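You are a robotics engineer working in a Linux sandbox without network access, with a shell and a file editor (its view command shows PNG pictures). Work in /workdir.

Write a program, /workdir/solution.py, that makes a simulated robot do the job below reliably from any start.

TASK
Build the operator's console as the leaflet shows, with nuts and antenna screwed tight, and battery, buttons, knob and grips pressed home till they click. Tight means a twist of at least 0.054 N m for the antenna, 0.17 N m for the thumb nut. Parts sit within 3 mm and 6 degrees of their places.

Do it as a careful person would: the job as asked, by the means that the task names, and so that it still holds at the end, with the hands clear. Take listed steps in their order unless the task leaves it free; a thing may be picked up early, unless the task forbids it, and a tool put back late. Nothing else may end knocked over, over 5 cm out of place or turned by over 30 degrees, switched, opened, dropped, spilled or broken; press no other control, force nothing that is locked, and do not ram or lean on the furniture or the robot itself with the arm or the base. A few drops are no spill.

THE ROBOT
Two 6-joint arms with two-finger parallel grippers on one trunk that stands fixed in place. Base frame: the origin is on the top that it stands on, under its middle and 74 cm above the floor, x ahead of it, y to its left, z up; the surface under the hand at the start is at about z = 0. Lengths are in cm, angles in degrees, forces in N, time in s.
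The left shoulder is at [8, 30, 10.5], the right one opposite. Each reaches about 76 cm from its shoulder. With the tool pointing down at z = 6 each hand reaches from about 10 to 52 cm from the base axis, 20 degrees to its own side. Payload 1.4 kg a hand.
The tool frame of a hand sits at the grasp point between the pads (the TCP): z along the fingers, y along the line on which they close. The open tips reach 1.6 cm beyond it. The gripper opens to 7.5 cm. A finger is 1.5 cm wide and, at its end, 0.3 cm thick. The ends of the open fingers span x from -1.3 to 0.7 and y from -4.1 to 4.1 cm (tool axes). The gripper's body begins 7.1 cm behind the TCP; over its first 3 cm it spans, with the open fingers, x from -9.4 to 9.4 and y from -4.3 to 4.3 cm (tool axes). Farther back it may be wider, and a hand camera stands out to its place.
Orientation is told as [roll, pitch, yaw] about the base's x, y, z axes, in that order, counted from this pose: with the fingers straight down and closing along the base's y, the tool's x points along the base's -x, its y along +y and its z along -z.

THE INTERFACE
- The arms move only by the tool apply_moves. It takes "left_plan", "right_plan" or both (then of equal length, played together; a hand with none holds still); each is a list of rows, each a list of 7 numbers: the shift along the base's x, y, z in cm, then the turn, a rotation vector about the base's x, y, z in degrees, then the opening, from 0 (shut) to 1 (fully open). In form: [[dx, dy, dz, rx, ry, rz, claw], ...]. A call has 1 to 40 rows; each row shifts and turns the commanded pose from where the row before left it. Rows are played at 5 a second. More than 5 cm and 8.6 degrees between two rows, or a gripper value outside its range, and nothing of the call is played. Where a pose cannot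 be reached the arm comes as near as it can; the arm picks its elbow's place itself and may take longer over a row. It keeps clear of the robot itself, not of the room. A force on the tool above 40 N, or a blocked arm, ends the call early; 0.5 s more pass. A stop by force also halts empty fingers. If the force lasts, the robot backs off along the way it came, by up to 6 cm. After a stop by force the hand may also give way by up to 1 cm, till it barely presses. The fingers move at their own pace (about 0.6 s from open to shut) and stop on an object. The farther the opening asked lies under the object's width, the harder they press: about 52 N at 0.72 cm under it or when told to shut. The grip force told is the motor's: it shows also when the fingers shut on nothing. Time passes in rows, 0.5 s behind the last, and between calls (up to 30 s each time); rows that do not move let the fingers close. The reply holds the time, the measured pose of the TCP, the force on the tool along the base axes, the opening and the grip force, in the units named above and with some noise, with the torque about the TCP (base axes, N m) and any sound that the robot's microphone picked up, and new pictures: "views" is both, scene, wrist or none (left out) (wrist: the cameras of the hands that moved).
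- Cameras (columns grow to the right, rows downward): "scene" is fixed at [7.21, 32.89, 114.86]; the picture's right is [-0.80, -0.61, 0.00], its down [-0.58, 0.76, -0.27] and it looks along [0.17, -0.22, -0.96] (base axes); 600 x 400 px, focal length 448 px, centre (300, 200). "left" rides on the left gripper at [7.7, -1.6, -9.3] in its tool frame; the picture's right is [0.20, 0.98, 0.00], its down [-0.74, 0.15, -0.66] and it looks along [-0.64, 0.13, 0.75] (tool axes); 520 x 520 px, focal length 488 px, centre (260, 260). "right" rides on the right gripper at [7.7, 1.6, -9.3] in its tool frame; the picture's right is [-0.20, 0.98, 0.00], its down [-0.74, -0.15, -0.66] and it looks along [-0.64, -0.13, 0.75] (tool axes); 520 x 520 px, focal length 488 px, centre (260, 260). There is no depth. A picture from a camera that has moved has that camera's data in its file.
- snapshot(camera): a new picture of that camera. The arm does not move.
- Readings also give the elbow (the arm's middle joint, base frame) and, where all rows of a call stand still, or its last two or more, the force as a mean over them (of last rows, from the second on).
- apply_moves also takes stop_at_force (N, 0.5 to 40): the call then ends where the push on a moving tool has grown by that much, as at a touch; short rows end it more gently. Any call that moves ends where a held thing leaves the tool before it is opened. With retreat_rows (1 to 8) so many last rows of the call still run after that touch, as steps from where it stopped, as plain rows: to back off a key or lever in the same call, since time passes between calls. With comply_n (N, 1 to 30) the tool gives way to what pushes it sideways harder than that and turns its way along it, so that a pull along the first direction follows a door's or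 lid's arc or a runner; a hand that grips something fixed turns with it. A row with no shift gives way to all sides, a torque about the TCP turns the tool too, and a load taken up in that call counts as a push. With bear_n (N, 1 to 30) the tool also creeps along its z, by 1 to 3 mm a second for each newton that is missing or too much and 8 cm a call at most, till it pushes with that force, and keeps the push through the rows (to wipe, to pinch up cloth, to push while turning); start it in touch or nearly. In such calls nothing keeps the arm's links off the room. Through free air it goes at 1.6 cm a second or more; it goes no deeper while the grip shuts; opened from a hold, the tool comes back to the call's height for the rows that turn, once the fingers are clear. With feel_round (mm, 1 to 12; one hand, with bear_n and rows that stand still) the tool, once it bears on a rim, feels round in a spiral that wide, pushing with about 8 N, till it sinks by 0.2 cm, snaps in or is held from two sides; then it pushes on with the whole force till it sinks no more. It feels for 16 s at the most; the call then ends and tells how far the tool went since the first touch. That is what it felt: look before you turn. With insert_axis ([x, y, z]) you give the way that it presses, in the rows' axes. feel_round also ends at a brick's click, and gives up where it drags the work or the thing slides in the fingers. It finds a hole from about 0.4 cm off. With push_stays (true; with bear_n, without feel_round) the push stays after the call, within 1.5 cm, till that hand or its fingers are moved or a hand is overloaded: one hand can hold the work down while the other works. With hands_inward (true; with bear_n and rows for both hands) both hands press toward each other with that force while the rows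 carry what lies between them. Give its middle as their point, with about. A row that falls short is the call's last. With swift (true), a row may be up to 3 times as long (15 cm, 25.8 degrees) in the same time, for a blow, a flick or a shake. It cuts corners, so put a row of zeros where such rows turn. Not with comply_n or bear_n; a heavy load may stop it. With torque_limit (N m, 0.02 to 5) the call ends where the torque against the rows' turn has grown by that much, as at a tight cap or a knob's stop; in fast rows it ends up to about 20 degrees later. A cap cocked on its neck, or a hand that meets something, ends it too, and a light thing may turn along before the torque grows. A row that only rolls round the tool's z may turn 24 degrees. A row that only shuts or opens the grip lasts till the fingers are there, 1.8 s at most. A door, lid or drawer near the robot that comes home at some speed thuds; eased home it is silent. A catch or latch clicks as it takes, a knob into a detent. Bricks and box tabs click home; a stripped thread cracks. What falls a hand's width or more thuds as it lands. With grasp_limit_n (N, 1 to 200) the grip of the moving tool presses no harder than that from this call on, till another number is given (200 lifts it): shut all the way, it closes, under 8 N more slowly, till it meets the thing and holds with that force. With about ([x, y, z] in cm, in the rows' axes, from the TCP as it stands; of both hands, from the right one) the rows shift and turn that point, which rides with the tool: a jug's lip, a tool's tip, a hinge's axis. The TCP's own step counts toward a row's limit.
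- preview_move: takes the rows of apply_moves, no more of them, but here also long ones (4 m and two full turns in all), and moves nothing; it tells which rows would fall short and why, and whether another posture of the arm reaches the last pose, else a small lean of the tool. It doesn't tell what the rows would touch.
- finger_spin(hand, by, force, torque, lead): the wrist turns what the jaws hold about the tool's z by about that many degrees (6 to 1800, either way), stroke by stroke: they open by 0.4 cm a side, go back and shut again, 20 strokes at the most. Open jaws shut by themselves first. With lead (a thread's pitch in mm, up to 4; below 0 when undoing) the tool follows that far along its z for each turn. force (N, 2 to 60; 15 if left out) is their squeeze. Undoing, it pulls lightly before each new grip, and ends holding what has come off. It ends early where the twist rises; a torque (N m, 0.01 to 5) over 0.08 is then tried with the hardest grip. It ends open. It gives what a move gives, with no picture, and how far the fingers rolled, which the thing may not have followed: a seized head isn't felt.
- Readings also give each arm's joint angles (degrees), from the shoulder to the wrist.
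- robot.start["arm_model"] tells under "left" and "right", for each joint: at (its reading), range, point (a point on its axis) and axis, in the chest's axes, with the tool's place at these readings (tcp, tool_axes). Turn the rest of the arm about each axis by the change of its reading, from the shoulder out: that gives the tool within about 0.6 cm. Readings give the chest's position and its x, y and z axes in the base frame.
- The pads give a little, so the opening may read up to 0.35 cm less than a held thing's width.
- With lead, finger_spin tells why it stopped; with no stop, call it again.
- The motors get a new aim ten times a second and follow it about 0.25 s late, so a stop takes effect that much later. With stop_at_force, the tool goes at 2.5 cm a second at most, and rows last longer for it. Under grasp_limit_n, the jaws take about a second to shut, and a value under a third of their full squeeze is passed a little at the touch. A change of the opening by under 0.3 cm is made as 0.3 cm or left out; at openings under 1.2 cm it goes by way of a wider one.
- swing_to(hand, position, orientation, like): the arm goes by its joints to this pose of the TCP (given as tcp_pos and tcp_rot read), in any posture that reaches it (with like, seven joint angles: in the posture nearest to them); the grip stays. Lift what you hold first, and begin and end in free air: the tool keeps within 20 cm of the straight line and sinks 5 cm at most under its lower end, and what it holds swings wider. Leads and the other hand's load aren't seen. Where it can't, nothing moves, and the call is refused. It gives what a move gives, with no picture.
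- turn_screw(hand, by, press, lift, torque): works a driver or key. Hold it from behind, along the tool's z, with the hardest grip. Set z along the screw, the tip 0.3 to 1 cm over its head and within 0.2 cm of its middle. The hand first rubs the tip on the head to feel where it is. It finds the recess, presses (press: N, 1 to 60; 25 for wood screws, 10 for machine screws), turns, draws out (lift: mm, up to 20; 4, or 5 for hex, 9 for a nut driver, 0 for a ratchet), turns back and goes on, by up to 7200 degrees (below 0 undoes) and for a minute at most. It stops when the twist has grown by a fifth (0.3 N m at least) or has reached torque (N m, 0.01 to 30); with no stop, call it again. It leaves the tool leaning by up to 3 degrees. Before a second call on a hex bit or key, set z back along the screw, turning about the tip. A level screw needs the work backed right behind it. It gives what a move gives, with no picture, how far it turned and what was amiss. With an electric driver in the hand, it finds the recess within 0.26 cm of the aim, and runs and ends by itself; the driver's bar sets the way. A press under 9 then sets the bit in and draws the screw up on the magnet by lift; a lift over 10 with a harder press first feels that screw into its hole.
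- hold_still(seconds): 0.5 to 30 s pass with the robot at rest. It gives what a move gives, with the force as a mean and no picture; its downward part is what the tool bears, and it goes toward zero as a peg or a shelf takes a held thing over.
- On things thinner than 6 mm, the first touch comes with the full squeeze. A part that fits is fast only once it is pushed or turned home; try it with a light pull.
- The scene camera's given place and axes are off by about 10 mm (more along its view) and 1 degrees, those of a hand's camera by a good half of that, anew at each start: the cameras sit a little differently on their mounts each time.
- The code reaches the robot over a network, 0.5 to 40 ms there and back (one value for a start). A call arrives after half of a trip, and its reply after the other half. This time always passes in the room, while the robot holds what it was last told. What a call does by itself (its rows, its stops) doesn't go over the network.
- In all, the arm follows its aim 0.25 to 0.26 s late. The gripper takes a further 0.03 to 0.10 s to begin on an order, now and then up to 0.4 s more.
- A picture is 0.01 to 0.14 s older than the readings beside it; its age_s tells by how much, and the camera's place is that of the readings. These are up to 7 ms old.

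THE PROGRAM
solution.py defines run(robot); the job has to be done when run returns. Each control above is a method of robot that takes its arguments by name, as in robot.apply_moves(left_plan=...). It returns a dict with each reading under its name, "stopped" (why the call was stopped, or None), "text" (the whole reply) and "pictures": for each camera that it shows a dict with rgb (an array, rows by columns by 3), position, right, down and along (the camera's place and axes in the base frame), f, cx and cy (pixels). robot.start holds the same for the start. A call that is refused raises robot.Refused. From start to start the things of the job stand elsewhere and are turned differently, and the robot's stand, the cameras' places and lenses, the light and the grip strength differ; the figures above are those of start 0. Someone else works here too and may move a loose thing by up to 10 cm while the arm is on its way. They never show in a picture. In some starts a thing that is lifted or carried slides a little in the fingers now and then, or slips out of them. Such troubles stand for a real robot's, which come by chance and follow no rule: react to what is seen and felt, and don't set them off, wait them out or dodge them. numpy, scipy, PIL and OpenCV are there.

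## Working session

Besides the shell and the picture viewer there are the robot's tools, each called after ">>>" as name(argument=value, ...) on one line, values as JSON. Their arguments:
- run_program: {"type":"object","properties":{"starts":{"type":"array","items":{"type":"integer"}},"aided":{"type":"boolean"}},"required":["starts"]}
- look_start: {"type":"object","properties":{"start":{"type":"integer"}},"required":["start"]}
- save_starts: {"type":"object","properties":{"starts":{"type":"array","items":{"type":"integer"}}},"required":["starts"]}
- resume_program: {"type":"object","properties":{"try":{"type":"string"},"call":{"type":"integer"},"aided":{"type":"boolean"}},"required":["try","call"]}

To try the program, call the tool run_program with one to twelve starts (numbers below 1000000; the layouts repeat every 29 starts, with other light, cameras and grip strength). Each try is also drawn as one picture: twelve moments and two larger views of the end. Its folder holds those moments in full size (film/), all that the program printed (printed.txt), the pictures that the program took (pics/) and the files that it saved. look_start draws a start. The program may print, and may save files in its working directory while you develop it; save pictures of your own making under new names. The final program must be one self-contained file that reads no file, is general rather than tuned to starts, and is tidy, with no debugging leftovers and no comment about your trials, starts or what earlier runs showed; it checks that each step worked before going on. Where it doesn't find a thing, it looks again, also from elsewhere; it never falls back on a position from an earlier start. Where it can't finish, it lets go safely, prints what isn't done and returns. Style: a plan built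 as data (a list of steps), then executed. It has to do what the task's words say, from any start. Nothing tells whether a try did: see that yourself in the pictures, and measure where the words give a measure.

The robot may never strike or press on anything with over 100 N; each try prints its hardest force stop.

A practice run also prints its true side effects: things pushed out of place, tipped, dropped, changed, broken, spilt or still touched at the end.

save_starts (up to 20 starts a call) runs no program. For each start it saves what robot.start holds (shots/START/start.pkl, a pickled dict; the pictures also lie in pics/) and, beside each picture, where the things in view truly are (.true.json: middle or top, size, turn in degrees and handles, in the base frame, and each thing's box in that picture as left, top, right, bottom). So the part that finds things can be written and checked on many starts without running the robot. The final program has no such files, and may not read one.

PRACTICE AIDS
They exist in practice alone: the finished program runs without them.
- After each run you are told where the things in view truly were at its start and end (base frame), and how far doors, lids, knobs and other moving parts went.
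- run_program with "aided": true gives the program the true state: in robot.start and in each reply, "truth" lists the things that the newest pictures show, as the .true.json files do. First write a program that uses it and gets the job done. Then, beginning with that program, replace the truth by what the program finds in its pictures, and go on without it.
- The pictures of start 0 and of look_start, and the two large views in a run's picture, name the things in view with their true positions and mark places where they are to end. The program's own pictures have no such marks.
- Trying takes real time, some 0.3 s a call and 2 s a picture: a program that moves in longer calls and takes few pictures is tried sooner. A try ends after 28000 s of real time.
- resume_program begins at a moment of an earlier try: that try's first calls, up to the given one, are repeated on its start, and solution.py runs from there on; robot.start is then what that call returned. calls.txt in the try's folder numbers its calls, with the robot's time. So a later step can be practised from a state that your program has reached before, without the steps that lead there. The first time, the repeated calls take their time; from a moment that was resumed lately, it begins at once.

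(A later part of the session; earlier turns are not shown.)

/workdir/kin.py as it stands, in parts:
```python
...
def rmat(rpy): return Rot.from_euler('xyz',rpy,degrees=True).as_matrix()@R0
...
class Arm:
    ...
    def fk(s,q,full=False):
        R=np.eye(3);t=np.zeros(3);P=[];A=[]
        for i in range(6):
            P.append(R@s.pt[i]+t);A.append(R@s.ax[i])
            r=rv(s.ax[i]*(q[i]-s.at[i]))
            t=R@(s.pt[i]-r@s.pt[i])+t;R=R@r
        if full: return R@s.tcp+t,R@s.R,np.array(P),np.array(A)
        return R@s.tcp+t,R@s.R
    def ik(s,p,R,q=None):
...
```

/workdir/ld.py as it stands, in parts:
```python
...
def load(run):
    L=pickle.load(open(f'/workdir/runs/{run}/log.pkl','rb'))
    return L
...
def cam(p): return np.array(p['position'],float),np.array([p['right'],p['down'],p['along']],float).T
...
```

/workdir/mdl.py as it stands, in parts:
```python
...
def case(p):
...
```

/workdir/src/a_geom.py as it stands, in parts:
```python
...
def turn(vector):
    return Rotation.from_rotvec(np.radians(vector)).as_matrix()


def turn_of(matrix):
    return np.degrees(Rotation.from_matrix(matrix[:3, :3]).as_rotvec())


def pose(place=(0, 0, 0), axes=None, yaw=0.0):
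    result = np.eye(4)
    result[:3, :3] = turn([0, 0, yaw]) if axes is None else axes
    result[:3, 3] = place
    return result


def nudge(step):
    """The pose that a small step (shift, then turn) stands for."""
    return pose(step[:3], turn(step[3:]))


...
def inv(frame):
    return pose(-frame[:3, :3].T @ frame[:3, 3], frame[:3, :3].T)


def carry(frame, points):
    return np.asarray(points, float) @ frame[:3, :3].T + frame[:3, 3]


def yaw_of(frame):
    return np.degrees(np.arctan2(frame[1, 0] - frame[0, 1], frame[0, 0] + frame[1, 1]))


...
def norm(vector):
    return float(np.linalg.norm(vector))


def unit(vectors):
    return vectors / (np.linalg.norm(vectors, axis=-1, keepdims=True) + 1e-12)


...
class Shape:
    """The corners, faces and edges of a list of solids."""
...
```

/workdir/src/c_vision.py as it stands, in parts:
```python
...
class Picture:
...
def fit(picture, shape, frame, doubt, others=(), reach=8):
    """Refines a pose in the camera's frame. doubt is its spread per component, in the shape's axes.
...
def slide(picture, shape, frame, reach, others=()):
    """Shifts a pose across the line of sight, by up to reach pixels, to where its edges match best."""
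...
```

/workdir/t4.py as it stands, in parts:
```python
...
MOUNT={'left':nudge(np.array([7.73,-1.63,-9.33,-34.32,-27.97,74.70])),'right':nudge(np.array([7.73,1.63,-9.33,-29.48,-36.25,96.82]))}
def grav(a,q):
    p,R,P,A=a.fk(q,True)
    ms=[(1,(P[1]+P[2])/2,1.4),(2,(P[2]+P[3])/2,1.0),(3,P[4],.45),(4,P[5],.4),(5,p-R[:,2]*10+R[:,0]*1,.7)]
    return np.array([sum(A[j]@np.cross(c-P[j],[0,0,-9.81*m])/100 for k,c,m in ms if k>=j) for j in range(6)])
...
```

View /workdir/tmp/a.png

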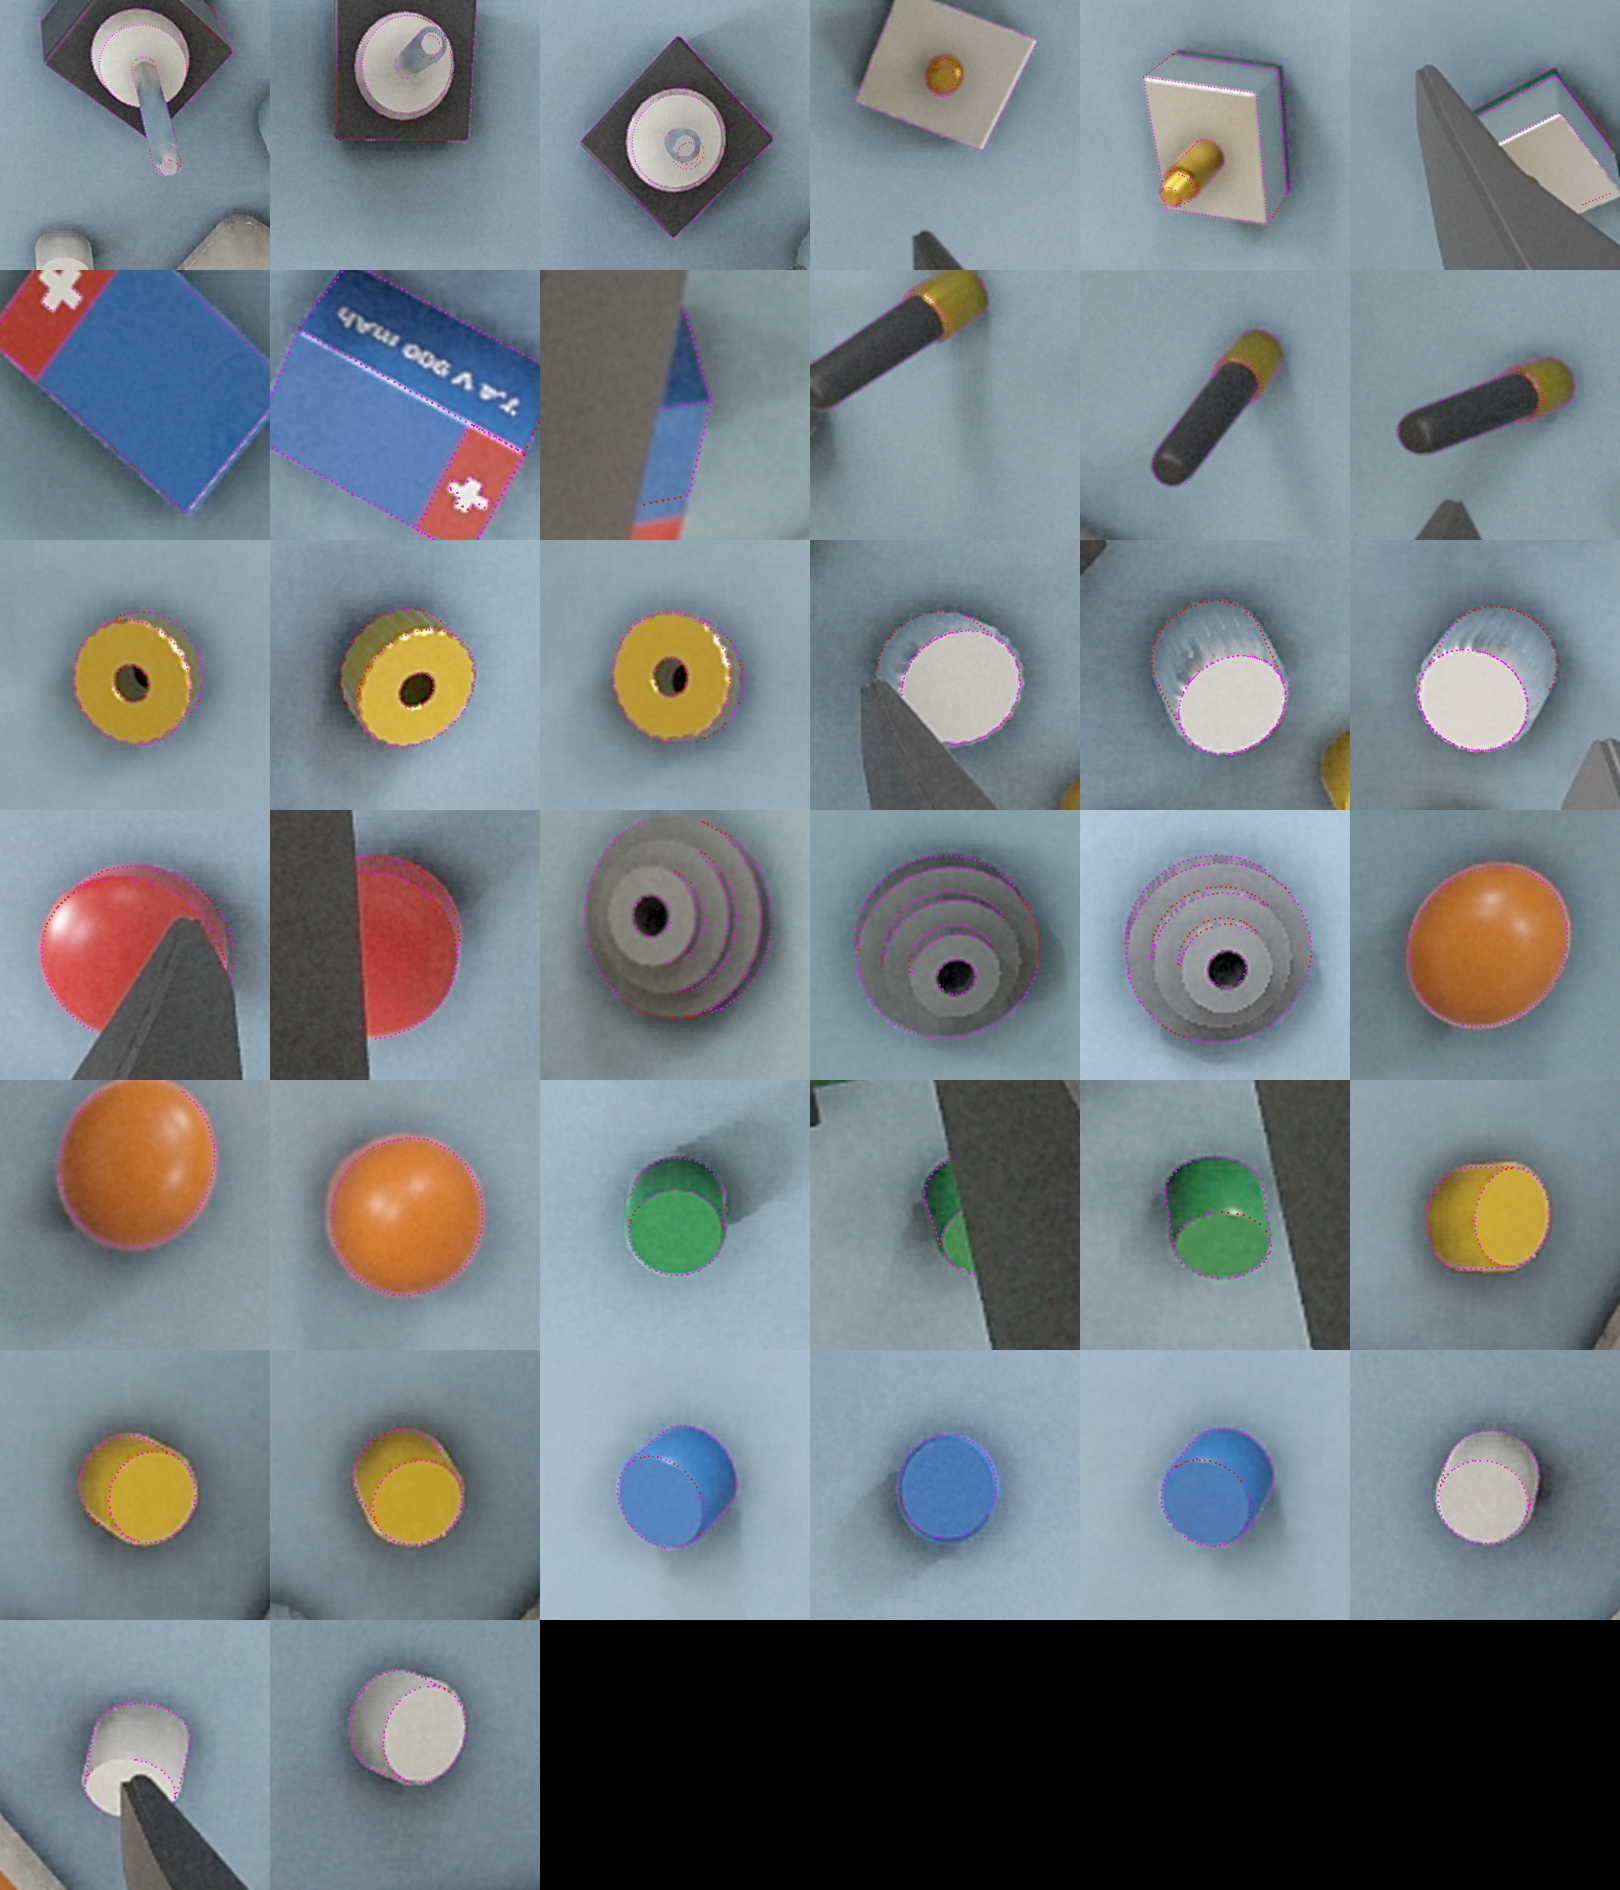

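```bash
cd /workdir && export OMP_NUM_THREADS=1 && cat > t11.py <<'EOF'
from t4 import *
for r in ['007_start2','007_start7','007_start10']:
    L=load(r);ch=np.array(L[0]['chest position']);arm={h:Arm(L[0]['arm_model'][h],ch) for h in MOUNT}
    for h in MOUNT:
        E=[];Tq=[];G=[]
        for d in L[2:]:
            if d.get('hand')!=h: continue
            a=arm[h];q,_=a.ik(np.array(d[h+'_tcp_pos']),rmat(d[h+'_tcp_rot']),np.array(d[h+'_joint angles'])[[0,1,3,4,5,6]]);qc,_=a.ik(*d['cmd'][h],q)
            p,R,P,A=a.fk(q,True);J=np.vstack([np.cross(A,p-P).T/100,A.T])
            Tq.append(J.T@np.r_[d[h+'_force'],d[h+'_torque']]);E.append(np.radians(qc-q));G.append(grav(a,q))
        E=np.array(E);Tq=np.array(Tq);G=np.array(G)
        o=[]
        for j in range(6):
            X=np.c_[E[:,j],np.sign(E[:,j]),G[:,j],np.ones(len(E))];c=np.linalg.lstsq(X,Tq[:,j],rcond=None)[0]
            o.append(f'{c.round(2)} {np.std(Tq[:,j]-X@c):.3f}/{Tq[:,j].std():.3f}')
        print(r,h,*o,sep='\n   ')
print(L[10]['text'])
EOF
python t11.py
```

```text
007_start2
   left
   [ 3.44 -0.16  0.    0.05] 0.273/0.306
   [ 8.25 -0.    0.06 -0.25] 0.229/0.323
   [-32.48  -0.29  -0.05   0.32] 0.315/0.889
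   [26.26 -0.02  0.51 -0.05] 0.436/0.588
   [ 2.   -0.03  0.07  0.01] 0.145/0.147
   [-5.49  0.05 -0.23 -0.04] 0.087/0.101
007_start2
   right
   [13.21 -0.12  0.    0.07] 0.339/0.343
   [ 7.34  0.15  0.01 -0.03] 0.260/0.383
   [-6.42 -0.86 -0.11  0.64] 0.297/1.012
   [4.28 0.39 0.11 0.12] 0.507/0.667
   [10.32 -0.17  0.15 -0.01] 0.120/0.132
   [ 0.34 -0.05  0.17 -0.01] 0.124/0.132
007_start7
   left
   [16.91 -0.24  0.   -0.04] 0.253/0.293
   [-6.32  0.24  0.11 -0.53] 0.346/0.415
   [-41.12  -0.14  -0.36   1.66] 0.346/0.968
   [11.3   0.45  0.92 -0.03] 0.414/0.611
   [-2.18  0.02  0.08  0.01] 0.122/0.128
   [ 5.5  -0.1  -0.1   0.02] 0.096/0.101
007_start7
   right
   [-24.85   0.08   0.     0.04] 0.319/0.334
   [ 9.17 -0.08  0.08 -0.32] 0.296/0.357
   [-24.    -0.47   0.02  -0.17] 0.297/0.884
   [30.21 -0.13  0.08  0.07] 0.471/0.581
   [ 9.24 -0.14  0.27  0.01] 0.112/0.145
   [-2.54  0.01 -0.25 -0.01] 0.103/0.115
007_start10
   left
   [-5.58 -0.13  0.    0.01] 0.268/0.317
   [ 2.76  0.23  0.02 -0.  ] 0.312/0.417
   [-11.02  -0.76  -0.06   0.53] 0.405/1.007
   [-34.04   0.63  -0.16   0.23] 0.638/0.681
   [ 9.89 -0.15  0.23 -0.01] 0.115/0.138
   [-6.6   0.08 -0.45 -0.01] 0.101/0.118
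007_start10
   right
   [-12.55  -0.04   0.    -0.02] 0.361/0.383
   [11.79  0.06 -0.    0.11] 0.189/0.321
   [ 7.5  -1.07 -0.04  0.27] 0.290/0.967
   [38.37 -0.29  0.18  0.22] 0.609/0.677
   [ 6.13 -0.11  0.18 -0.03] 0.125/0.140
   [ 2.32 -0.1  -0.2   0.01] 0.110/0.128
clock: 20.3
left_tcp_pos: [23.49, -4.64, 15.62]
left_tcp_rot: [-21.4, 10.0, 48.8]
left_force: [1.8, -2.0, 1.5]
left_torque: [-0.03, -0.05, -0.04]
left_opening: 7.5
left_gripper_force: 0.1
left_joint angles: [55.3, 1.5, 0.0, 102.3, 53.0, 86.2, 106.8]
left_elbow: [7.52, 27.81, 36.88]
right_tcp_pos: [40.46, -42.45, 20.57]
right_tcp_rot: [0.5, -23.8, -20.6]
right_force: [2.2, -0.8, 2.1]
right_torque: [0.04, 0.03, -0.03]
right_opening: 7.5
right_gripper_force: 0.0
right_joint angles: [-20.1, 11.0, 0.0, 74.4, 70.8, 89.7, 0.5]
right_elbow: [12.6, -32.4, 36.4]
left joints allow a turn about the tool's z of: [230.0, 0.0]
chest position: [0.0, -0.0, 10.49]
chest axes: [[1.0, 0.0, 0.0], [0.0, 1.0, 0.0], [0.0, 0.0, 1.0]]
```

```bash
cd /workdir && export OMP_NUM_THREADS=1 && cat > t11.py <<'EOF'
from t4 import *
X=[];Y=[];JJ=[];EE=[]
for r in ['007_start2','007_start7','007_start10']:
    L=load(r);ch=np.array(L[0]['chest position']);arm={h:Arm(L[0]['arm_model'][h],ch) for h in MOUNT}
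    for h in MOUNT:
        for d in L[2:]:
            if d.get('hand')!=h or d['tag']=='fingers': continue
            a=arm[h];q,_=a.ik(np.array(d[h+'_tcp_pos']),rmat(d[h+'_tcp_rot']),np.array(d[h+'_joint angles'])[[0,1,3,4,5,6]]);qc,_=a.ik(*d['cmd'][h],q)
            p,R,P,A=a.fk(q,True);J=np.vstack([np.cross(A,p-P).T/100,A.T])
            JJ.append(J);EE.append(np.radians(qc-q));Y.append(np.r_[d[h+'_force'],d[h+'_torque']])
JJ=np.array(JJ);EE=np.array(EE);Y=np.array(Y);print(Y.std(0))
for name,f in(('full',lambda J:np.linalg.inv(J.T)[:3]),('pos only',lambda J:np.linalg.pinv(J[:3].T)),*[(f'damp{l}',lambda J,l=l:(np.linalg.inv(J@J.T+l*np.eye(6))@J)[:3]) for l in(1e-4,1e-3,3e-3,1e-2)]):
    X=np.array([f(J)*e for J,e in zip(JJ,EE)]).reshape(-1,6);y=Y[:,:3].ravel();c=np.linalg.lstsq(X,y,rcond=None)[0]
    print(name,c,(y-X@c).reshape(-1,3).std(0))
X=np.array([np.linalg.inv(J.T)[3:]*e for J,e in zip(JJ,EE)]).reshape(-1,6);y=Y[:,3:].ravel();c=np.linalg.lstsq(X,y,rcond=None)[0];print(c,(y-X@c).reshape(-1,3).std(0))
L=load('007_start2')
for d in L:
    if d['tag']=='fingers' and d['hand']=='left': print(d['left_force'],d['left_torque'],d['right_force'],d['left_tcp_pos'],d['left_opening'],d['left_gripper_force'])
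print(d['text'])
EOF
python t11.py
```

```text
[2.54 1.82 1.48 0.04 0.04 0.04]
full [-16.92 -21.37 -15.46  -1.68  -4.43  -1.25] [0.94 0.7  0.72]
pos only [-25.   -11.61 -77.37  -0.48  -4.47   1.61] [1.18 0.94 0.92]
damp0.0001 [-17.   -21.46 -15.64  -1.71  -4.47  -1.26] [0.94 0.7  0.72]
damp0.001 [-17.64 -22.21 -17.14  -1.97  -4.8   -1.31] [0.93 0.68 0.71]
damp0.003 [-18.91 -23.58 -20.27  -2.47  -5.37  -1.44] [0.93 0.66 0.7 ]
damp0.01 [-22.54 -27.05 -30.26  -3.81  -6.53  -1.84] [0.96 0.67 0.74]
[ 1.84 -0.44  0.31 -1.35 -2.59 -1.24] [0.03 0.03 0.02]
[-1.8, -1.5, -2.6] [0.05, -0.01, -0.04] [1.6, 0.2, 1.2] [40.29, 42.42, 21.12] 7.5 0.0
[-4.1, -0.1, -3.2] [0.01, -0.03, -0.04] [1.4, -0.2, 0.5] [40.24, 42.38, 21.13] 5.6 0.1
[-2.4, -1.5, -2.4] [0.0, 0.0, 0.03] [0.4, -0.7, 0.2] [40.26, 42.37, 21.14] 3.81 0.0
[-0.4, 0.1, 0.2] [0.03, 0.01, -0.02] [1.1, 0.0, 0.9] [40.26, 42.37, 21.14] 2.3 0.1
[-1.3, -0.7, -1.4] [0.03, 0.03, -0.01] [1.0, -0.6, 0.4] [40.24, 42.34, 21.14] 1.1 0.1
[-1.8, -1.1, -1.9] [0.01, -0.05, -0.01] [1.5, 0.5, -0.7] [40.24, 42.34, 21.14] 0.0 41.4
clock: 218.2
left_tcp_pos: [40.43, 42.47, 21.14]
left_tcp_rot: [0.4, -25.5, 19.5]
left_force: [-0.5, -0.2, 0.0]
left_mean force: [-0.66, -0.17, -0.23]
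left_torque: [0.04, -0.02, -0.04]
left_opening: 0.0
left_gripper_force: 42.2
left_joint angles: [-19.7, 9.5, 0.0, 75.3, 69.6, 90.3, -0.2]
left_elbow: [12.02, 32.11, 36.49]
right_tcp_pos: [40.11, -42.42, 21.12]
right_tcp_rot: [0.6, -25.6, -20.4]
right_force: [-1.0, 0.1, -1.6]
right_mean force: [-1.33, 0.77, -1.42]
right_torque: [0.02, 0.01, -0.01]
right_opening: 0.0
right_gripper_force: 41.5
right_joint angles: [-20.3, 8.8, 0.0, 76.3, 69.4, 89.4, 0.2]
right_elbow: [11.61, -32.11, 36.6]
right joints allow a turn about the tool's z of: [120.0, -120.0]
chest position: [-0.01, -0.0, 10.49]
chest axes: [[1.0, 0.0, 0.0], [0.0, 1.0, 0.0], [0.0, 0.0, 1.0]]
```

```bash
cd /workdir && export OMP_NUM_THREADS=1 && cat > t12.py <<'EOF'
from mdl import *
import pickle
np.set_printoptions(precision=1,suppress=True,linewidth=160)
pars=pickle.load(open('tmp/pars.pkl','rb'));sh=Shape(case(pars[0]))
out={}
for s in range(29):
    d=pickle.load(open(f'shots/{s}/start.pkl','rb'));p=d['pictures']['scene'];P=Picture(p);C,R=cam(p);U,_,V=np.linalg.svd(R);T=pose(C,U@V);P.up=T[2,:3]
    c=[]
    for y in(-16,0,16):
        for yaw in range(-110,-69,4):
            F,sc=slide(P,sh,inv(T)@pose([32,y,0],yaw=yaw),50);c.append((sc,F))
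    c.sort(key=lambda a:-a[0]);F,sc,_=max((fit(P,sh,F,[3,3,.3,.5,.5,5],reach=5) for _,F in c[:5]),key=lambda a:a[1]);W=T@F
    ray=W[:3,3]-C;g=C-ray*C[2]/ray[2];out[s]=(*g[:2],yaw_of(W))
    print(s,np.array(out[s]),round(sc,2),end=' | ' if s%3<2 else '\n')
pickle.dump(out,open('tmp/cases.pkl','wb'))
print()
for t in load('007_start2')[0]['truth']: print(t['name'],t['centre'],t['yaw'],end='; ')
EOF
python t12.py
```

```text
0 [ 31.1   7.9 -89.4] 0.73 | 1 [ 29.4 -13.  -90.6] 0.7 | 2 [ 30.8 -12.5 -90.3] 0.75
3 [ 32.6 -13.9 -89.8] 0.75 | 4 [ 29.5  -3.4 -90.8] 0.7 | 5 [ 30.3  18.  -89.8] 0.71
6 [ 31.2   9.  -89.1] 0.64 | 7 [ 32.1 -13.2 -89.4] 0.82 | 8 [ 30.7  -1.9 -89.1] 0.75
9 [ 33.6   3.5 -88.7] 0.73 | 10 [ 31.6   8.5 -89.5] 0.78 | 11 [ 26.6   4.3 -90.4] 0.68
12 [ 40.   59.3 -95.7] 0.25 | 13 [ 31.3   2.  -88.9] 0.78 | 14 [ 30.7  17.5 -90.3] 0.72
15 [ 31.3  13.5 -90.8] 0.76 | 16 [ 31.2  17.3 -89.9] 0.71 | 17 [ 32.5 -13.6 -90.5] 0.79
18 [ 28.7  17.  -90.5] 0.72 | 19 [ 31.8 -13.2 -90.2] 0.78 | 20 [ 31.6  17.3 -90.7] 0.56
21 [ 32.5  -2.6 -90.4] 0.73 | 22 [ 29.2  -2.8 -91.1] 0.7 | 23 [ 28.3  17.1 -90.3] 0.69
24 [ 32.    9.2 -91.4] 0.74 | 25 [ 31.4   3.5 -91. ] 0.72 | 26 [ 30.9   8.  -88.9] 0.78
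27 [ 33.7  16.  -91.2] 0.72 | 28 [ 31.6  19.2 -90.1] 0.65 | 
circuit board [44.8, -34.6, 2.1] -178.0; face panel [39.9, 17.9, 1.0] -91.0; radio module [46.9, -11.4, 2.3] 149.0; joystick module [17.7, 3.5, 3.6] 87.0; dust boot [27.0, 16.9, 1.0] 179.0; joystick module [11.7, -14.4, 3.6] 76.0; dust boot [15.4, -44.0, 1.0] -16.0; battery [49.0, -5.1, 1.2] -34.0; antenna [30.3, -54.1, 3.1] -51.0; ball grip [10.0, 15.2, 1.4] 27.0; thumb nut [20.5, -17.5, 0.8] 102.0; thumb nut [41.5, -45.7, 0.8] 85.0; green button [32.5, -30.1, 0.7] 108.0; yellow button [27.8, 4.4, 0.7] -60.0; blue button [49.6, -19.3, 0.7] -1.0; white button [20.3, -4.4, 0.7] -31.0; 
```

```bash
cd /workdir && python -c "
import pickle
d=pickle.load(open('shots/2/start.pkl','rb'))
print(d['arm_model']['left'])
print([k for k in d])
"; cat runs/007_start2/calls.txt | head -5; ls runs/007_start2 runs/007_start2/film; du -sh runs; df -h /workdir | tail -1
```

```text
{'at': [0.65, 25.03, 0.0, 76.7, 78.82, 89.25, 0.93], 'range': [[-148.0, 173.0], [-88.0, 118.0], [0.0, 0.0], [2.0, 175.0], [-88.0, 88.0], [2.0, 178.0], [-118.0, 118.0]], 'point': [[6.0, 30.0, -4.09], [8.0, 29.97, 0.0], [8.0, 29.97, 0.0], [19.17, 29.85, 23.93], [44.37, 29.56, 24.82], [48.25, 29.52, 17.38], [44.27, 29.52, 13.89]], 'axis': [[0.0, 0.0, -1.0], [0.0113, 0.9999, 0.0], [0.0, 0.0, 0.0], [0.0113, 0.9999, 0.0], [0.0113, 0.9999, 0.0], [0.9999, -0.0113, -0.0096], [0.0098, 0.0129, 0.9999]], 'slides': [False, False, False, False, False, False, False], 'tcp': [39.74, 29.33, 0.84], 'tool_axes': [[-0.9999, -0.0049, 0.0098], [-0.005, 0.9999, -0.0129], [-0.0098, -0.0129, -0.9999]]}
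['stopped', 'text', 'clock', 'left_tcp_pos', 'left_tcp_rot', 'left_force', 'left_torque', 'left_opening', 'left_gripper_force', 'left_joint angles', 'left_elbow', 'right_tcp_pos', 'right_tcp_rot', 'right_force', 'right_torque', 'right_opening', 'right_gripper_force', 'right_joint angles', 'right_elbow', 'chest position', 'chest axes', 'pictures', 'arm_model']
1 1.8 s apply_moves
2 3.5 s apply_moves
3 3.5 s snapshot
4 6.7 s apply_moves
5 8.6 s apply_moves
runs/007_start2:
calls.txt
film
film.png
log.pkl
pics
printed.txt
solution.py

runs/007_start2/film:
00_0s.png
01_16s.png
02_29s.png
03_51s.png
04_71s.png
05_84s.png
06_99s.png
07_113s.png
08_139s.png
09_167s.png
10_189s.png
11_218s.png
299M	runs
/dev/vda        252G  1.8G   80G   3% /
```

```bash
cd /workdir && cat > src/d_arm.py <<'EOF'
# ----------------------------------------------------------------------------------------------
# Arms: kinematics, and joint commands that allow for friction
# ----------------------------------------------------------------------------------------------

JOINTS = [0, 1, 3, 4, 5, 6]
STIFFNESS = np.radians([80.0, 80.0, 80.0, 10.0, 10.0, 10.0])
MOUNTS = {"left": nudge(np.array([7.73, -1.63, -9.33, -34.32, -27.97, 74.70])),
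          "right": nudge(np.array([7.73, 1.63, -9.33, -29.48, -36.25, 96.82]))}


class Chain:
    """The joints of one arm. All methods take one posture or an array of them."""

    def __init__(self, model, chest):
        self.rest, self.range = np.array(model["at"])[JOINTS], np.array(model["range"])[JOINTS]
        self.pivots, self.axes = np.array(model["point"])[JOINTS] + chest, unit(np.array(model["axis"])[JOINTS])
        self.tool = pose(np.add(model["tcp"], chest), turn(turn_of(np.array(model["tool_axes"]).T)))
        self.twists = np.zeros((6, 4, 4))
        self.twists[:, :3, :3] = np.cross(np.eye(3), self.axes[:, None])
        self.twists[:, :3, 3] = np.cross(self.pivots, self.axes)

    def links(self, q):
        """The tool's pose, and a point on and the direction of each joint's axis."""
        angles = np.radians(q - self.rest)[..., None, None]
        frames = np.eye(4) + np.sin(angles) * self.twists + (1 - np.cos(angles)) * (self.twists @ self.twists)
        for joint in range(1, 6):
            frames[..., joint, :, :] = frames[..., joint - 1, :, :] @ frames[..., joint, :, :]
        pivots = (frames[..., :3, :3] @ self.pivots[:, :, None])[..., 0] + frames[..., :3, 3]
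        return frames[..., 5, :, :] @ self.tool, pivots, (frames[..., :3, :3] @ self.axes[:, :, None])[..., 0]

    def place(self, q):
        return self.links(q)[0]

    def solve(self, goal, q, rounds=25):
        """The posture nearest to q that puts the tool at the goal, and by how much it misses."""
        q = np.broadcast_to(q, goal.shape[:-2] + (6,)).copy()
        for _ in range(rounds):
            tool, pivots, axes = self.links(q)
            twist = Rotation.from_matrix(goal[..., :3, :3] @ tool[..., :3, :3].swapaxes(-1, -2), True).as_rotvec()
            error = np.concatenate([goal[..., :3, 3] - tool[..., :3, 3], 20 * twist], -1)
            if np.abs(error).max() < 1e-4:
                break
            slopes = np.concatenate([np.cross(axes, tool[..., None, :3, 3] - pivots), 20 * axes], -1)
            step = np.linalg.solve(slopes @ slopes.swapaxes(-1, -2) + 0.3 * np.eye(6), slopes @ error[..., None])
            step = np.degrees(step[..., 0])
            q += step * np.minimum(1, 25 / (np.abs(step).max(-1, keepdims=True) + 1e-9))
        return q, np.abs(error).max(-1)

    def margin(self, q):
        return np.minimum(q - self.range[:, 0], self.range[:, 1] - q).min(-1)

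    def torques(self, q, point, force):
        """What a force (N) at a point means for each joint (N m)."""
        _, pivots, axes = self.links(q)
        return (axes * np.cross(point - pivots, force)).sum(-1) / 100

    def weight(self, q):
        """The torques with which the arm's own weight loads its joints."""
        tool, pivots, axes = self.links(q)
        centres = np.array([pivots[1:3].mean(0), pivots[2:4].mean(0), pivots[4], pivots[5], carry(tool, [1, 0, -10])])
        masses = np.triu(np.tile([1.4, 1.0, 0.45, 0.4, 0.7], (6, 1)), -1)
        moments = masses @ centres - masses.sum(1)[:, None] * pivots
        return (axes * np.cross(moments, -0.0981 * UP)).sum(1)

    def drag(self, q):
        """How far each joint trails its command."""
        return np.array([0.35, 0.35, 0.4, 0.9, 1.05, 1.15]) + [0, 0.11, 0.12, 0, 0, 0] * np.abs(self.weight(q))
EOF
cat > rig.py <<'EOF'
# dev: minimal rig on top of Chain, with logging
import pickle,time
for f in('a_geom','d_arm'): exec(open(f'/workdir/src/{f}.py').read())
def reading(st,h): return pose(st[h+'_tcp_pos'],Rotation.from_euler('xyz',st[h+'_tcp_rot'],degrees=True).as_matrix()@DOWN)
class Rig:
    def __init__(s,robot,h):
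        s.r=robot;s.h=h;st=robot.start;s.c=Chain(st['arm_model'][h],np.array(st['chest position']));s.log=[];s.claw=1.;s.aim=None;s.take('start',st);s.aim=s.q.copy()
    def take(s,tag,st,**k):
        s.st=st;h=s.h;s.raw=np.array(st[h+'_joint angles'])[JOINTS];s.q,_=s.c.solve(reading(st,h),s.raw)
        d={a:b for a,b in st.items() if a!='pictures'}
        d['pictures']={c:{**{a:b for a,b in p.items() if a!='rgb'},'png':cv2.imencode('.png',p['rgb'][:,:,::-1])[1]} for c,p in st.get('pictures',{}).items()}
        s.log.append({**d,'tag':tag,'q':s.q.copy(),'aim':None if s.aim is None else s.aim.copy(),'hand':h,**k});return st
    def save(s): pickle.dump(s.log,open(f'log.pkl','wb'))
    def swing(s,q,tag='swing'):
        T=s.c.place(q);s.aim=q.copy()
        return s.take(tag,s.r.swing_to(hand=s.h,position=T[:3,3].tolist(),orientation=Rotation.from_matrix(T[:3,:3]@DOWN).as_euler('xyz',degrees=True).tolist(),like=np.insert(q,2,0).tolist()))
    def rows(s,qs):
        T=s.c.place(np.array([s.aim,*qs]));s.aim=np.array(qs[-1],float)
        return [[*map(float,b[:3,3]-a[:3,3]),*map(float,turn_of(b[:3,:3]@a[:3,:3].T)),s.claw] for a,b in zip(T,T[1:])]
    def play(s,qs,tag='',extra={},**k): return s.take(tag,s.r.apply_moves(**{s.h+'_plan':s.rows(qs)},**k),**extra)
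    def go(s,q,tag='',hold=0,step=4,**k):
        for n in range(1,40):
            qs=np.linspace(s.aim,q,n+1);T=s.c.place(qs)
            if all(norm(a[:3,3]-b[:3,3])<step and norm(turn_of(a@inv(b)))<8 for a,b in zip(T,T[1:])): break
        return s.play([*qs[1:],*[q]*hold],tag,**k)
    def ik(s,p,R=DOWN): return s.c.solve(pose(p,R),s.q)[0]
EOF
cat > solution.py <<'EOF'
import sys; sys.path.insert(0,'/workdir')
from rig import *
def run(robot):
    g=Rig(robot,'right');rng=np.random.default_rng(1);c=g.c
    try:
        q0=g.ik([30,-41,12]);st=g.swing(q0);print(st['text'][:200],g.q-q0)
        print(robot.preview_move(right_plan=[[0,0,0,0,0,0,1]])['text'])
        # small steps with friction feed-forward
        for k in range(14):
            goal=q0+rng.normal(size=6)*[.3,1,3][k%3]
            for it in range(4):
                e=goal-g.q;aim=np.where(abs(e)>.04,goal+np.sign(e)*c.drag(goal)*.85,goal) if it==0 else np.where(abs(e)<.04,g.aim,np.where(e*(g.aim-g.q)>0,g.aim+e,goal+np.sign(e)*c.drag(goal)*.7))
                g.go(aim,'servo',hold=k%2,extra=dict(goal=goal))
            g.take('still',robot.hold_still(seconds=2),goal=goal)
        # ramps of single small increments
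        for sg in(1,-1,1):
            for k in range(12): g.go(g.aim+sg*.25,'ramp')
        g.claw=0;g.go(g.ik([24,-38,5]),'down',hold=4)
        for z in(3,2.5,2,1.5,1,.5): g.go(g.ik([24,-38,z]),'down',hold=1)
        q1=g.q.copy();p=carry(c.place(q1),[0,0,1.6])
        for F in(2,5,10,15,20,25,30,20,10,0):
            st=g.go(q1+c.torques(q1,p,[0,0,-F])/STIFFNESS,'press',hold=3,step=1,extra=dict(F=F))
            if st['stopped']: print(F,st['text']);break
        g.go(g.ik([24,-38,10]),'up');g.go(g.ik([31,-21,10]),'over',hold=1,views='both')
        g.go(g.ik([31,-21.5,4.2]),'in',hold=1,views='wrist')
        for y in(-23,-24,-25,-26,-27,-28,-29):
            st=g.go(g.ik([31,y,4.2]),'push',hold=2,step=1,views='wrist')
        g.go(g.ik([31,-22,4.2]),'back',hold=1);g.go(g.ik([31,-22,10]),'up',hold=1,views='both')
    finally: g.save()
EOF
export OMP_NUM_THREADS=1; python -c "
from rig import *
import kin
d=pickle.load(open('shots/2/start.pkl','rb'));c=Chain(d['arm_model']['right'],np.array(d['chest position']))
from t4 import grav
a=kin.Arm(d['arm_model']['right'],np.array(d['chest position']));q=c.rest+10
print(c.weight(q),grav(a,q),c.place(q),a.fk(q))
t=time.time();print(c.solve(pose([30,-41,12],DOWN),q),time.time()-t)
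"
```

```text
[ 0.    8.75  3.83 -1.05 -0.02  0.09] [ 0.    8.75  3.83 -1.05 -0.02  0.09] [[ -0.88  -0.1   -0.47  31.52]
 [  0.03   0.97  -0.25 -27.12]
 [  0.48  -0.23  -0.84   6.75]
 [  0.     0.     0.     1.  ]] (array([ 31.52, -27.12,   6.75]), array([[-0.88, -0.1 , -0.47],
       [ 0.03,  0.97, -0.25],
       [ 0.48, -0.23, -0.84]]))Traceback (most recent call last):
  File "<string>", line 8, in <module>
    t=time.time();print(c.solve(pose([30,-41,12],DOWN),q),time.time()-t)
                        ~~~~~~~^^^^^^^^^^^^^^^^^^^^^^^^^^
  File "<string>", line 39, in solve
  File "scipy/spatial/transform/_rotation.pyx", line 1014, in scipy.spatial.transform._rotation.Rotation.from_matrix
TypeError: from_matrix() takes exactly 1 positional argument (2 given)
```

```bash
cd /workdir && python - <<'EOF'
s=open('src/d_arm.py').read()
s=s.replace("""            twist = Rotation.from_matrix(goal[..., :3, :3] @ tool[..., :3, :3].swapaxes(-1, -2), True).as_rotvec()
""","""            rest = goal[..., :3, :3] @ tool[..., :3, :3].swapaxes(-1, -2)
            twist = (rest - rest.swapaxes(-1, -2))[..., [2, 0, 1], [1, 2, 0]]
            twist = unit(twist) * np.arctan2(np.linalg.norm(twist, axis=-1), np.einsum("...ii", rest) - 1)[..., None]
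""")
open('src/d_arm.py','w').write(s)
EOF
export OMP_NUM_THREADS=1; python -c "
from rig import *
d=pickle.load(open('shots/2/start.pkl','rb'));c=Chain(d['arm_model']['right'],np.array(d['chest position']))
q=c.rest+10
t=time.time();print(c.solve(pose([30,-41,12],DOWN),q),time.time()-t)
G=np.array([pose([30,-41,12],turn([0,0,a])@DOWN) for a in np.linspace(-100,100,300)])
t=time.time();r=c.solve(G,c.rest);print(r[1].max(),time.time()-t)
"
```

```text
(array([-21.15703935,   7.0598867 ,  98.21471306,  74.72812768,
        89.99521799, -21.16493629]), np.float64(1.6372628648434624e-05)) 0.0007174015045166016
2.379434241436948e-06 0.006951808929443359
```

>>> run_program(starts=[2])

```text
start 2: the program ran to its end; ended at 145 s after 137 calls; force stops 0; side effects: none; picture: runs/008_start2/film.png
truly, at the start (base frame, cm): circuit board middle [44.8, -34.6, 2.1], turned -178.0 degrees; face panel middle [39.9, 17.9, 1.0], turned -91.0 degrees; radio module middle [46.9, -11.4, 2.3], turned 149.0 degrees; joystick module middle [17.7, 3.5, 3.6], turned 87.0 degrees; dust boot middle [27.0, 16.9, 1.0], turned 179.0 degrees; joystick module middle [11.7, -14.4, 3.6], turned 76.0 degrees; dust boot middle [15.4, -44.0, 1.0], turned -16.0 degrees; battery middle [49.0, -5.1, 1.2], turned -34.0 degrees; antenna middle [30.3, -54.1, 3.1], turned -51.0 degrees; ball grip middle [10.0, 15.2, 1.4], turned 27.0 degrees; thumb nut middle [20.5, -17.5, 0.8], turned 102.0 degrees; thumb nut middle [41.5, -45.7, 0.8], turned 85.0 degrees; green button middle [32.5, -30.1, 0.7], turned 108.0 degrees; yellow button middle [27.8, 4.4, 0.7], turned -60.0 degrees; blue button middle [49.6, -19.3, 0.7], turned -1.0 degrees; white button middle [20.3,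 -4.4, 0.7], turned -31.0 degrees
truly, at the end (base frame, cm): circuit board middle [44.8, -34.6, 2.1], turned -178.0 degrees; face panel middle [39.9, 17.9, 1.0], turned -91.0 degrees; radio module middle [46.9, -11.4, 2.3], turned 149.0 degrees; joystick module middle [17.7, 3.5, 3.6], turned 87.0 degrees; dust boot middle [27.0, 16.9, 1.0], turned 179.0 degrees; joystick module middle [11.7, -14.4, 3.6], turned 76.0 degrees; dust boot middle [15.4, -44.0, 1.0], turned -16.0 degrees; battery middle [49.0, -5.1, 1.2], turned -34.0 degrees; antenna middle [30.3, -54.1, 3.1], turned -51.0 degrees; ball grip middle [10.0, 15.2, 1.4], turned 27.0 degrees; thumb nut middle [20.5, -17.5, 0.8], turned 102.0 degrees; thumb nut middle [41.5, -45.7, 0.8], turned 85.0 degrees; green button middle [32.5, -30.1, 0.7], turned 108.0 degrees; yellow button middle [27.8, 4.4, 0.7], turned -60.0 degrees; blue button middle [49.6, -19.3, 0.7], turned -1.0 degrees; white button middle [20.3, -4.4, 0.7], turned -31.0 degrees
clock: 1.1
left_tcp_pos: [39.75, 29.28, 11.31]
left_tcp_rot: [-0.8, 0.5, 0.2]
left_force: [-0.8, 0.3, -0.6]
left_torque: [0.01, 0.0, 0.01]
left_opening: 7.5
left_gripper_force: 0.1
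left_joint angles:  [ 0.03597482  0.67096872 -1.35734963  1.91896488  0.10311832  2.34023664]
every row is in reach
```

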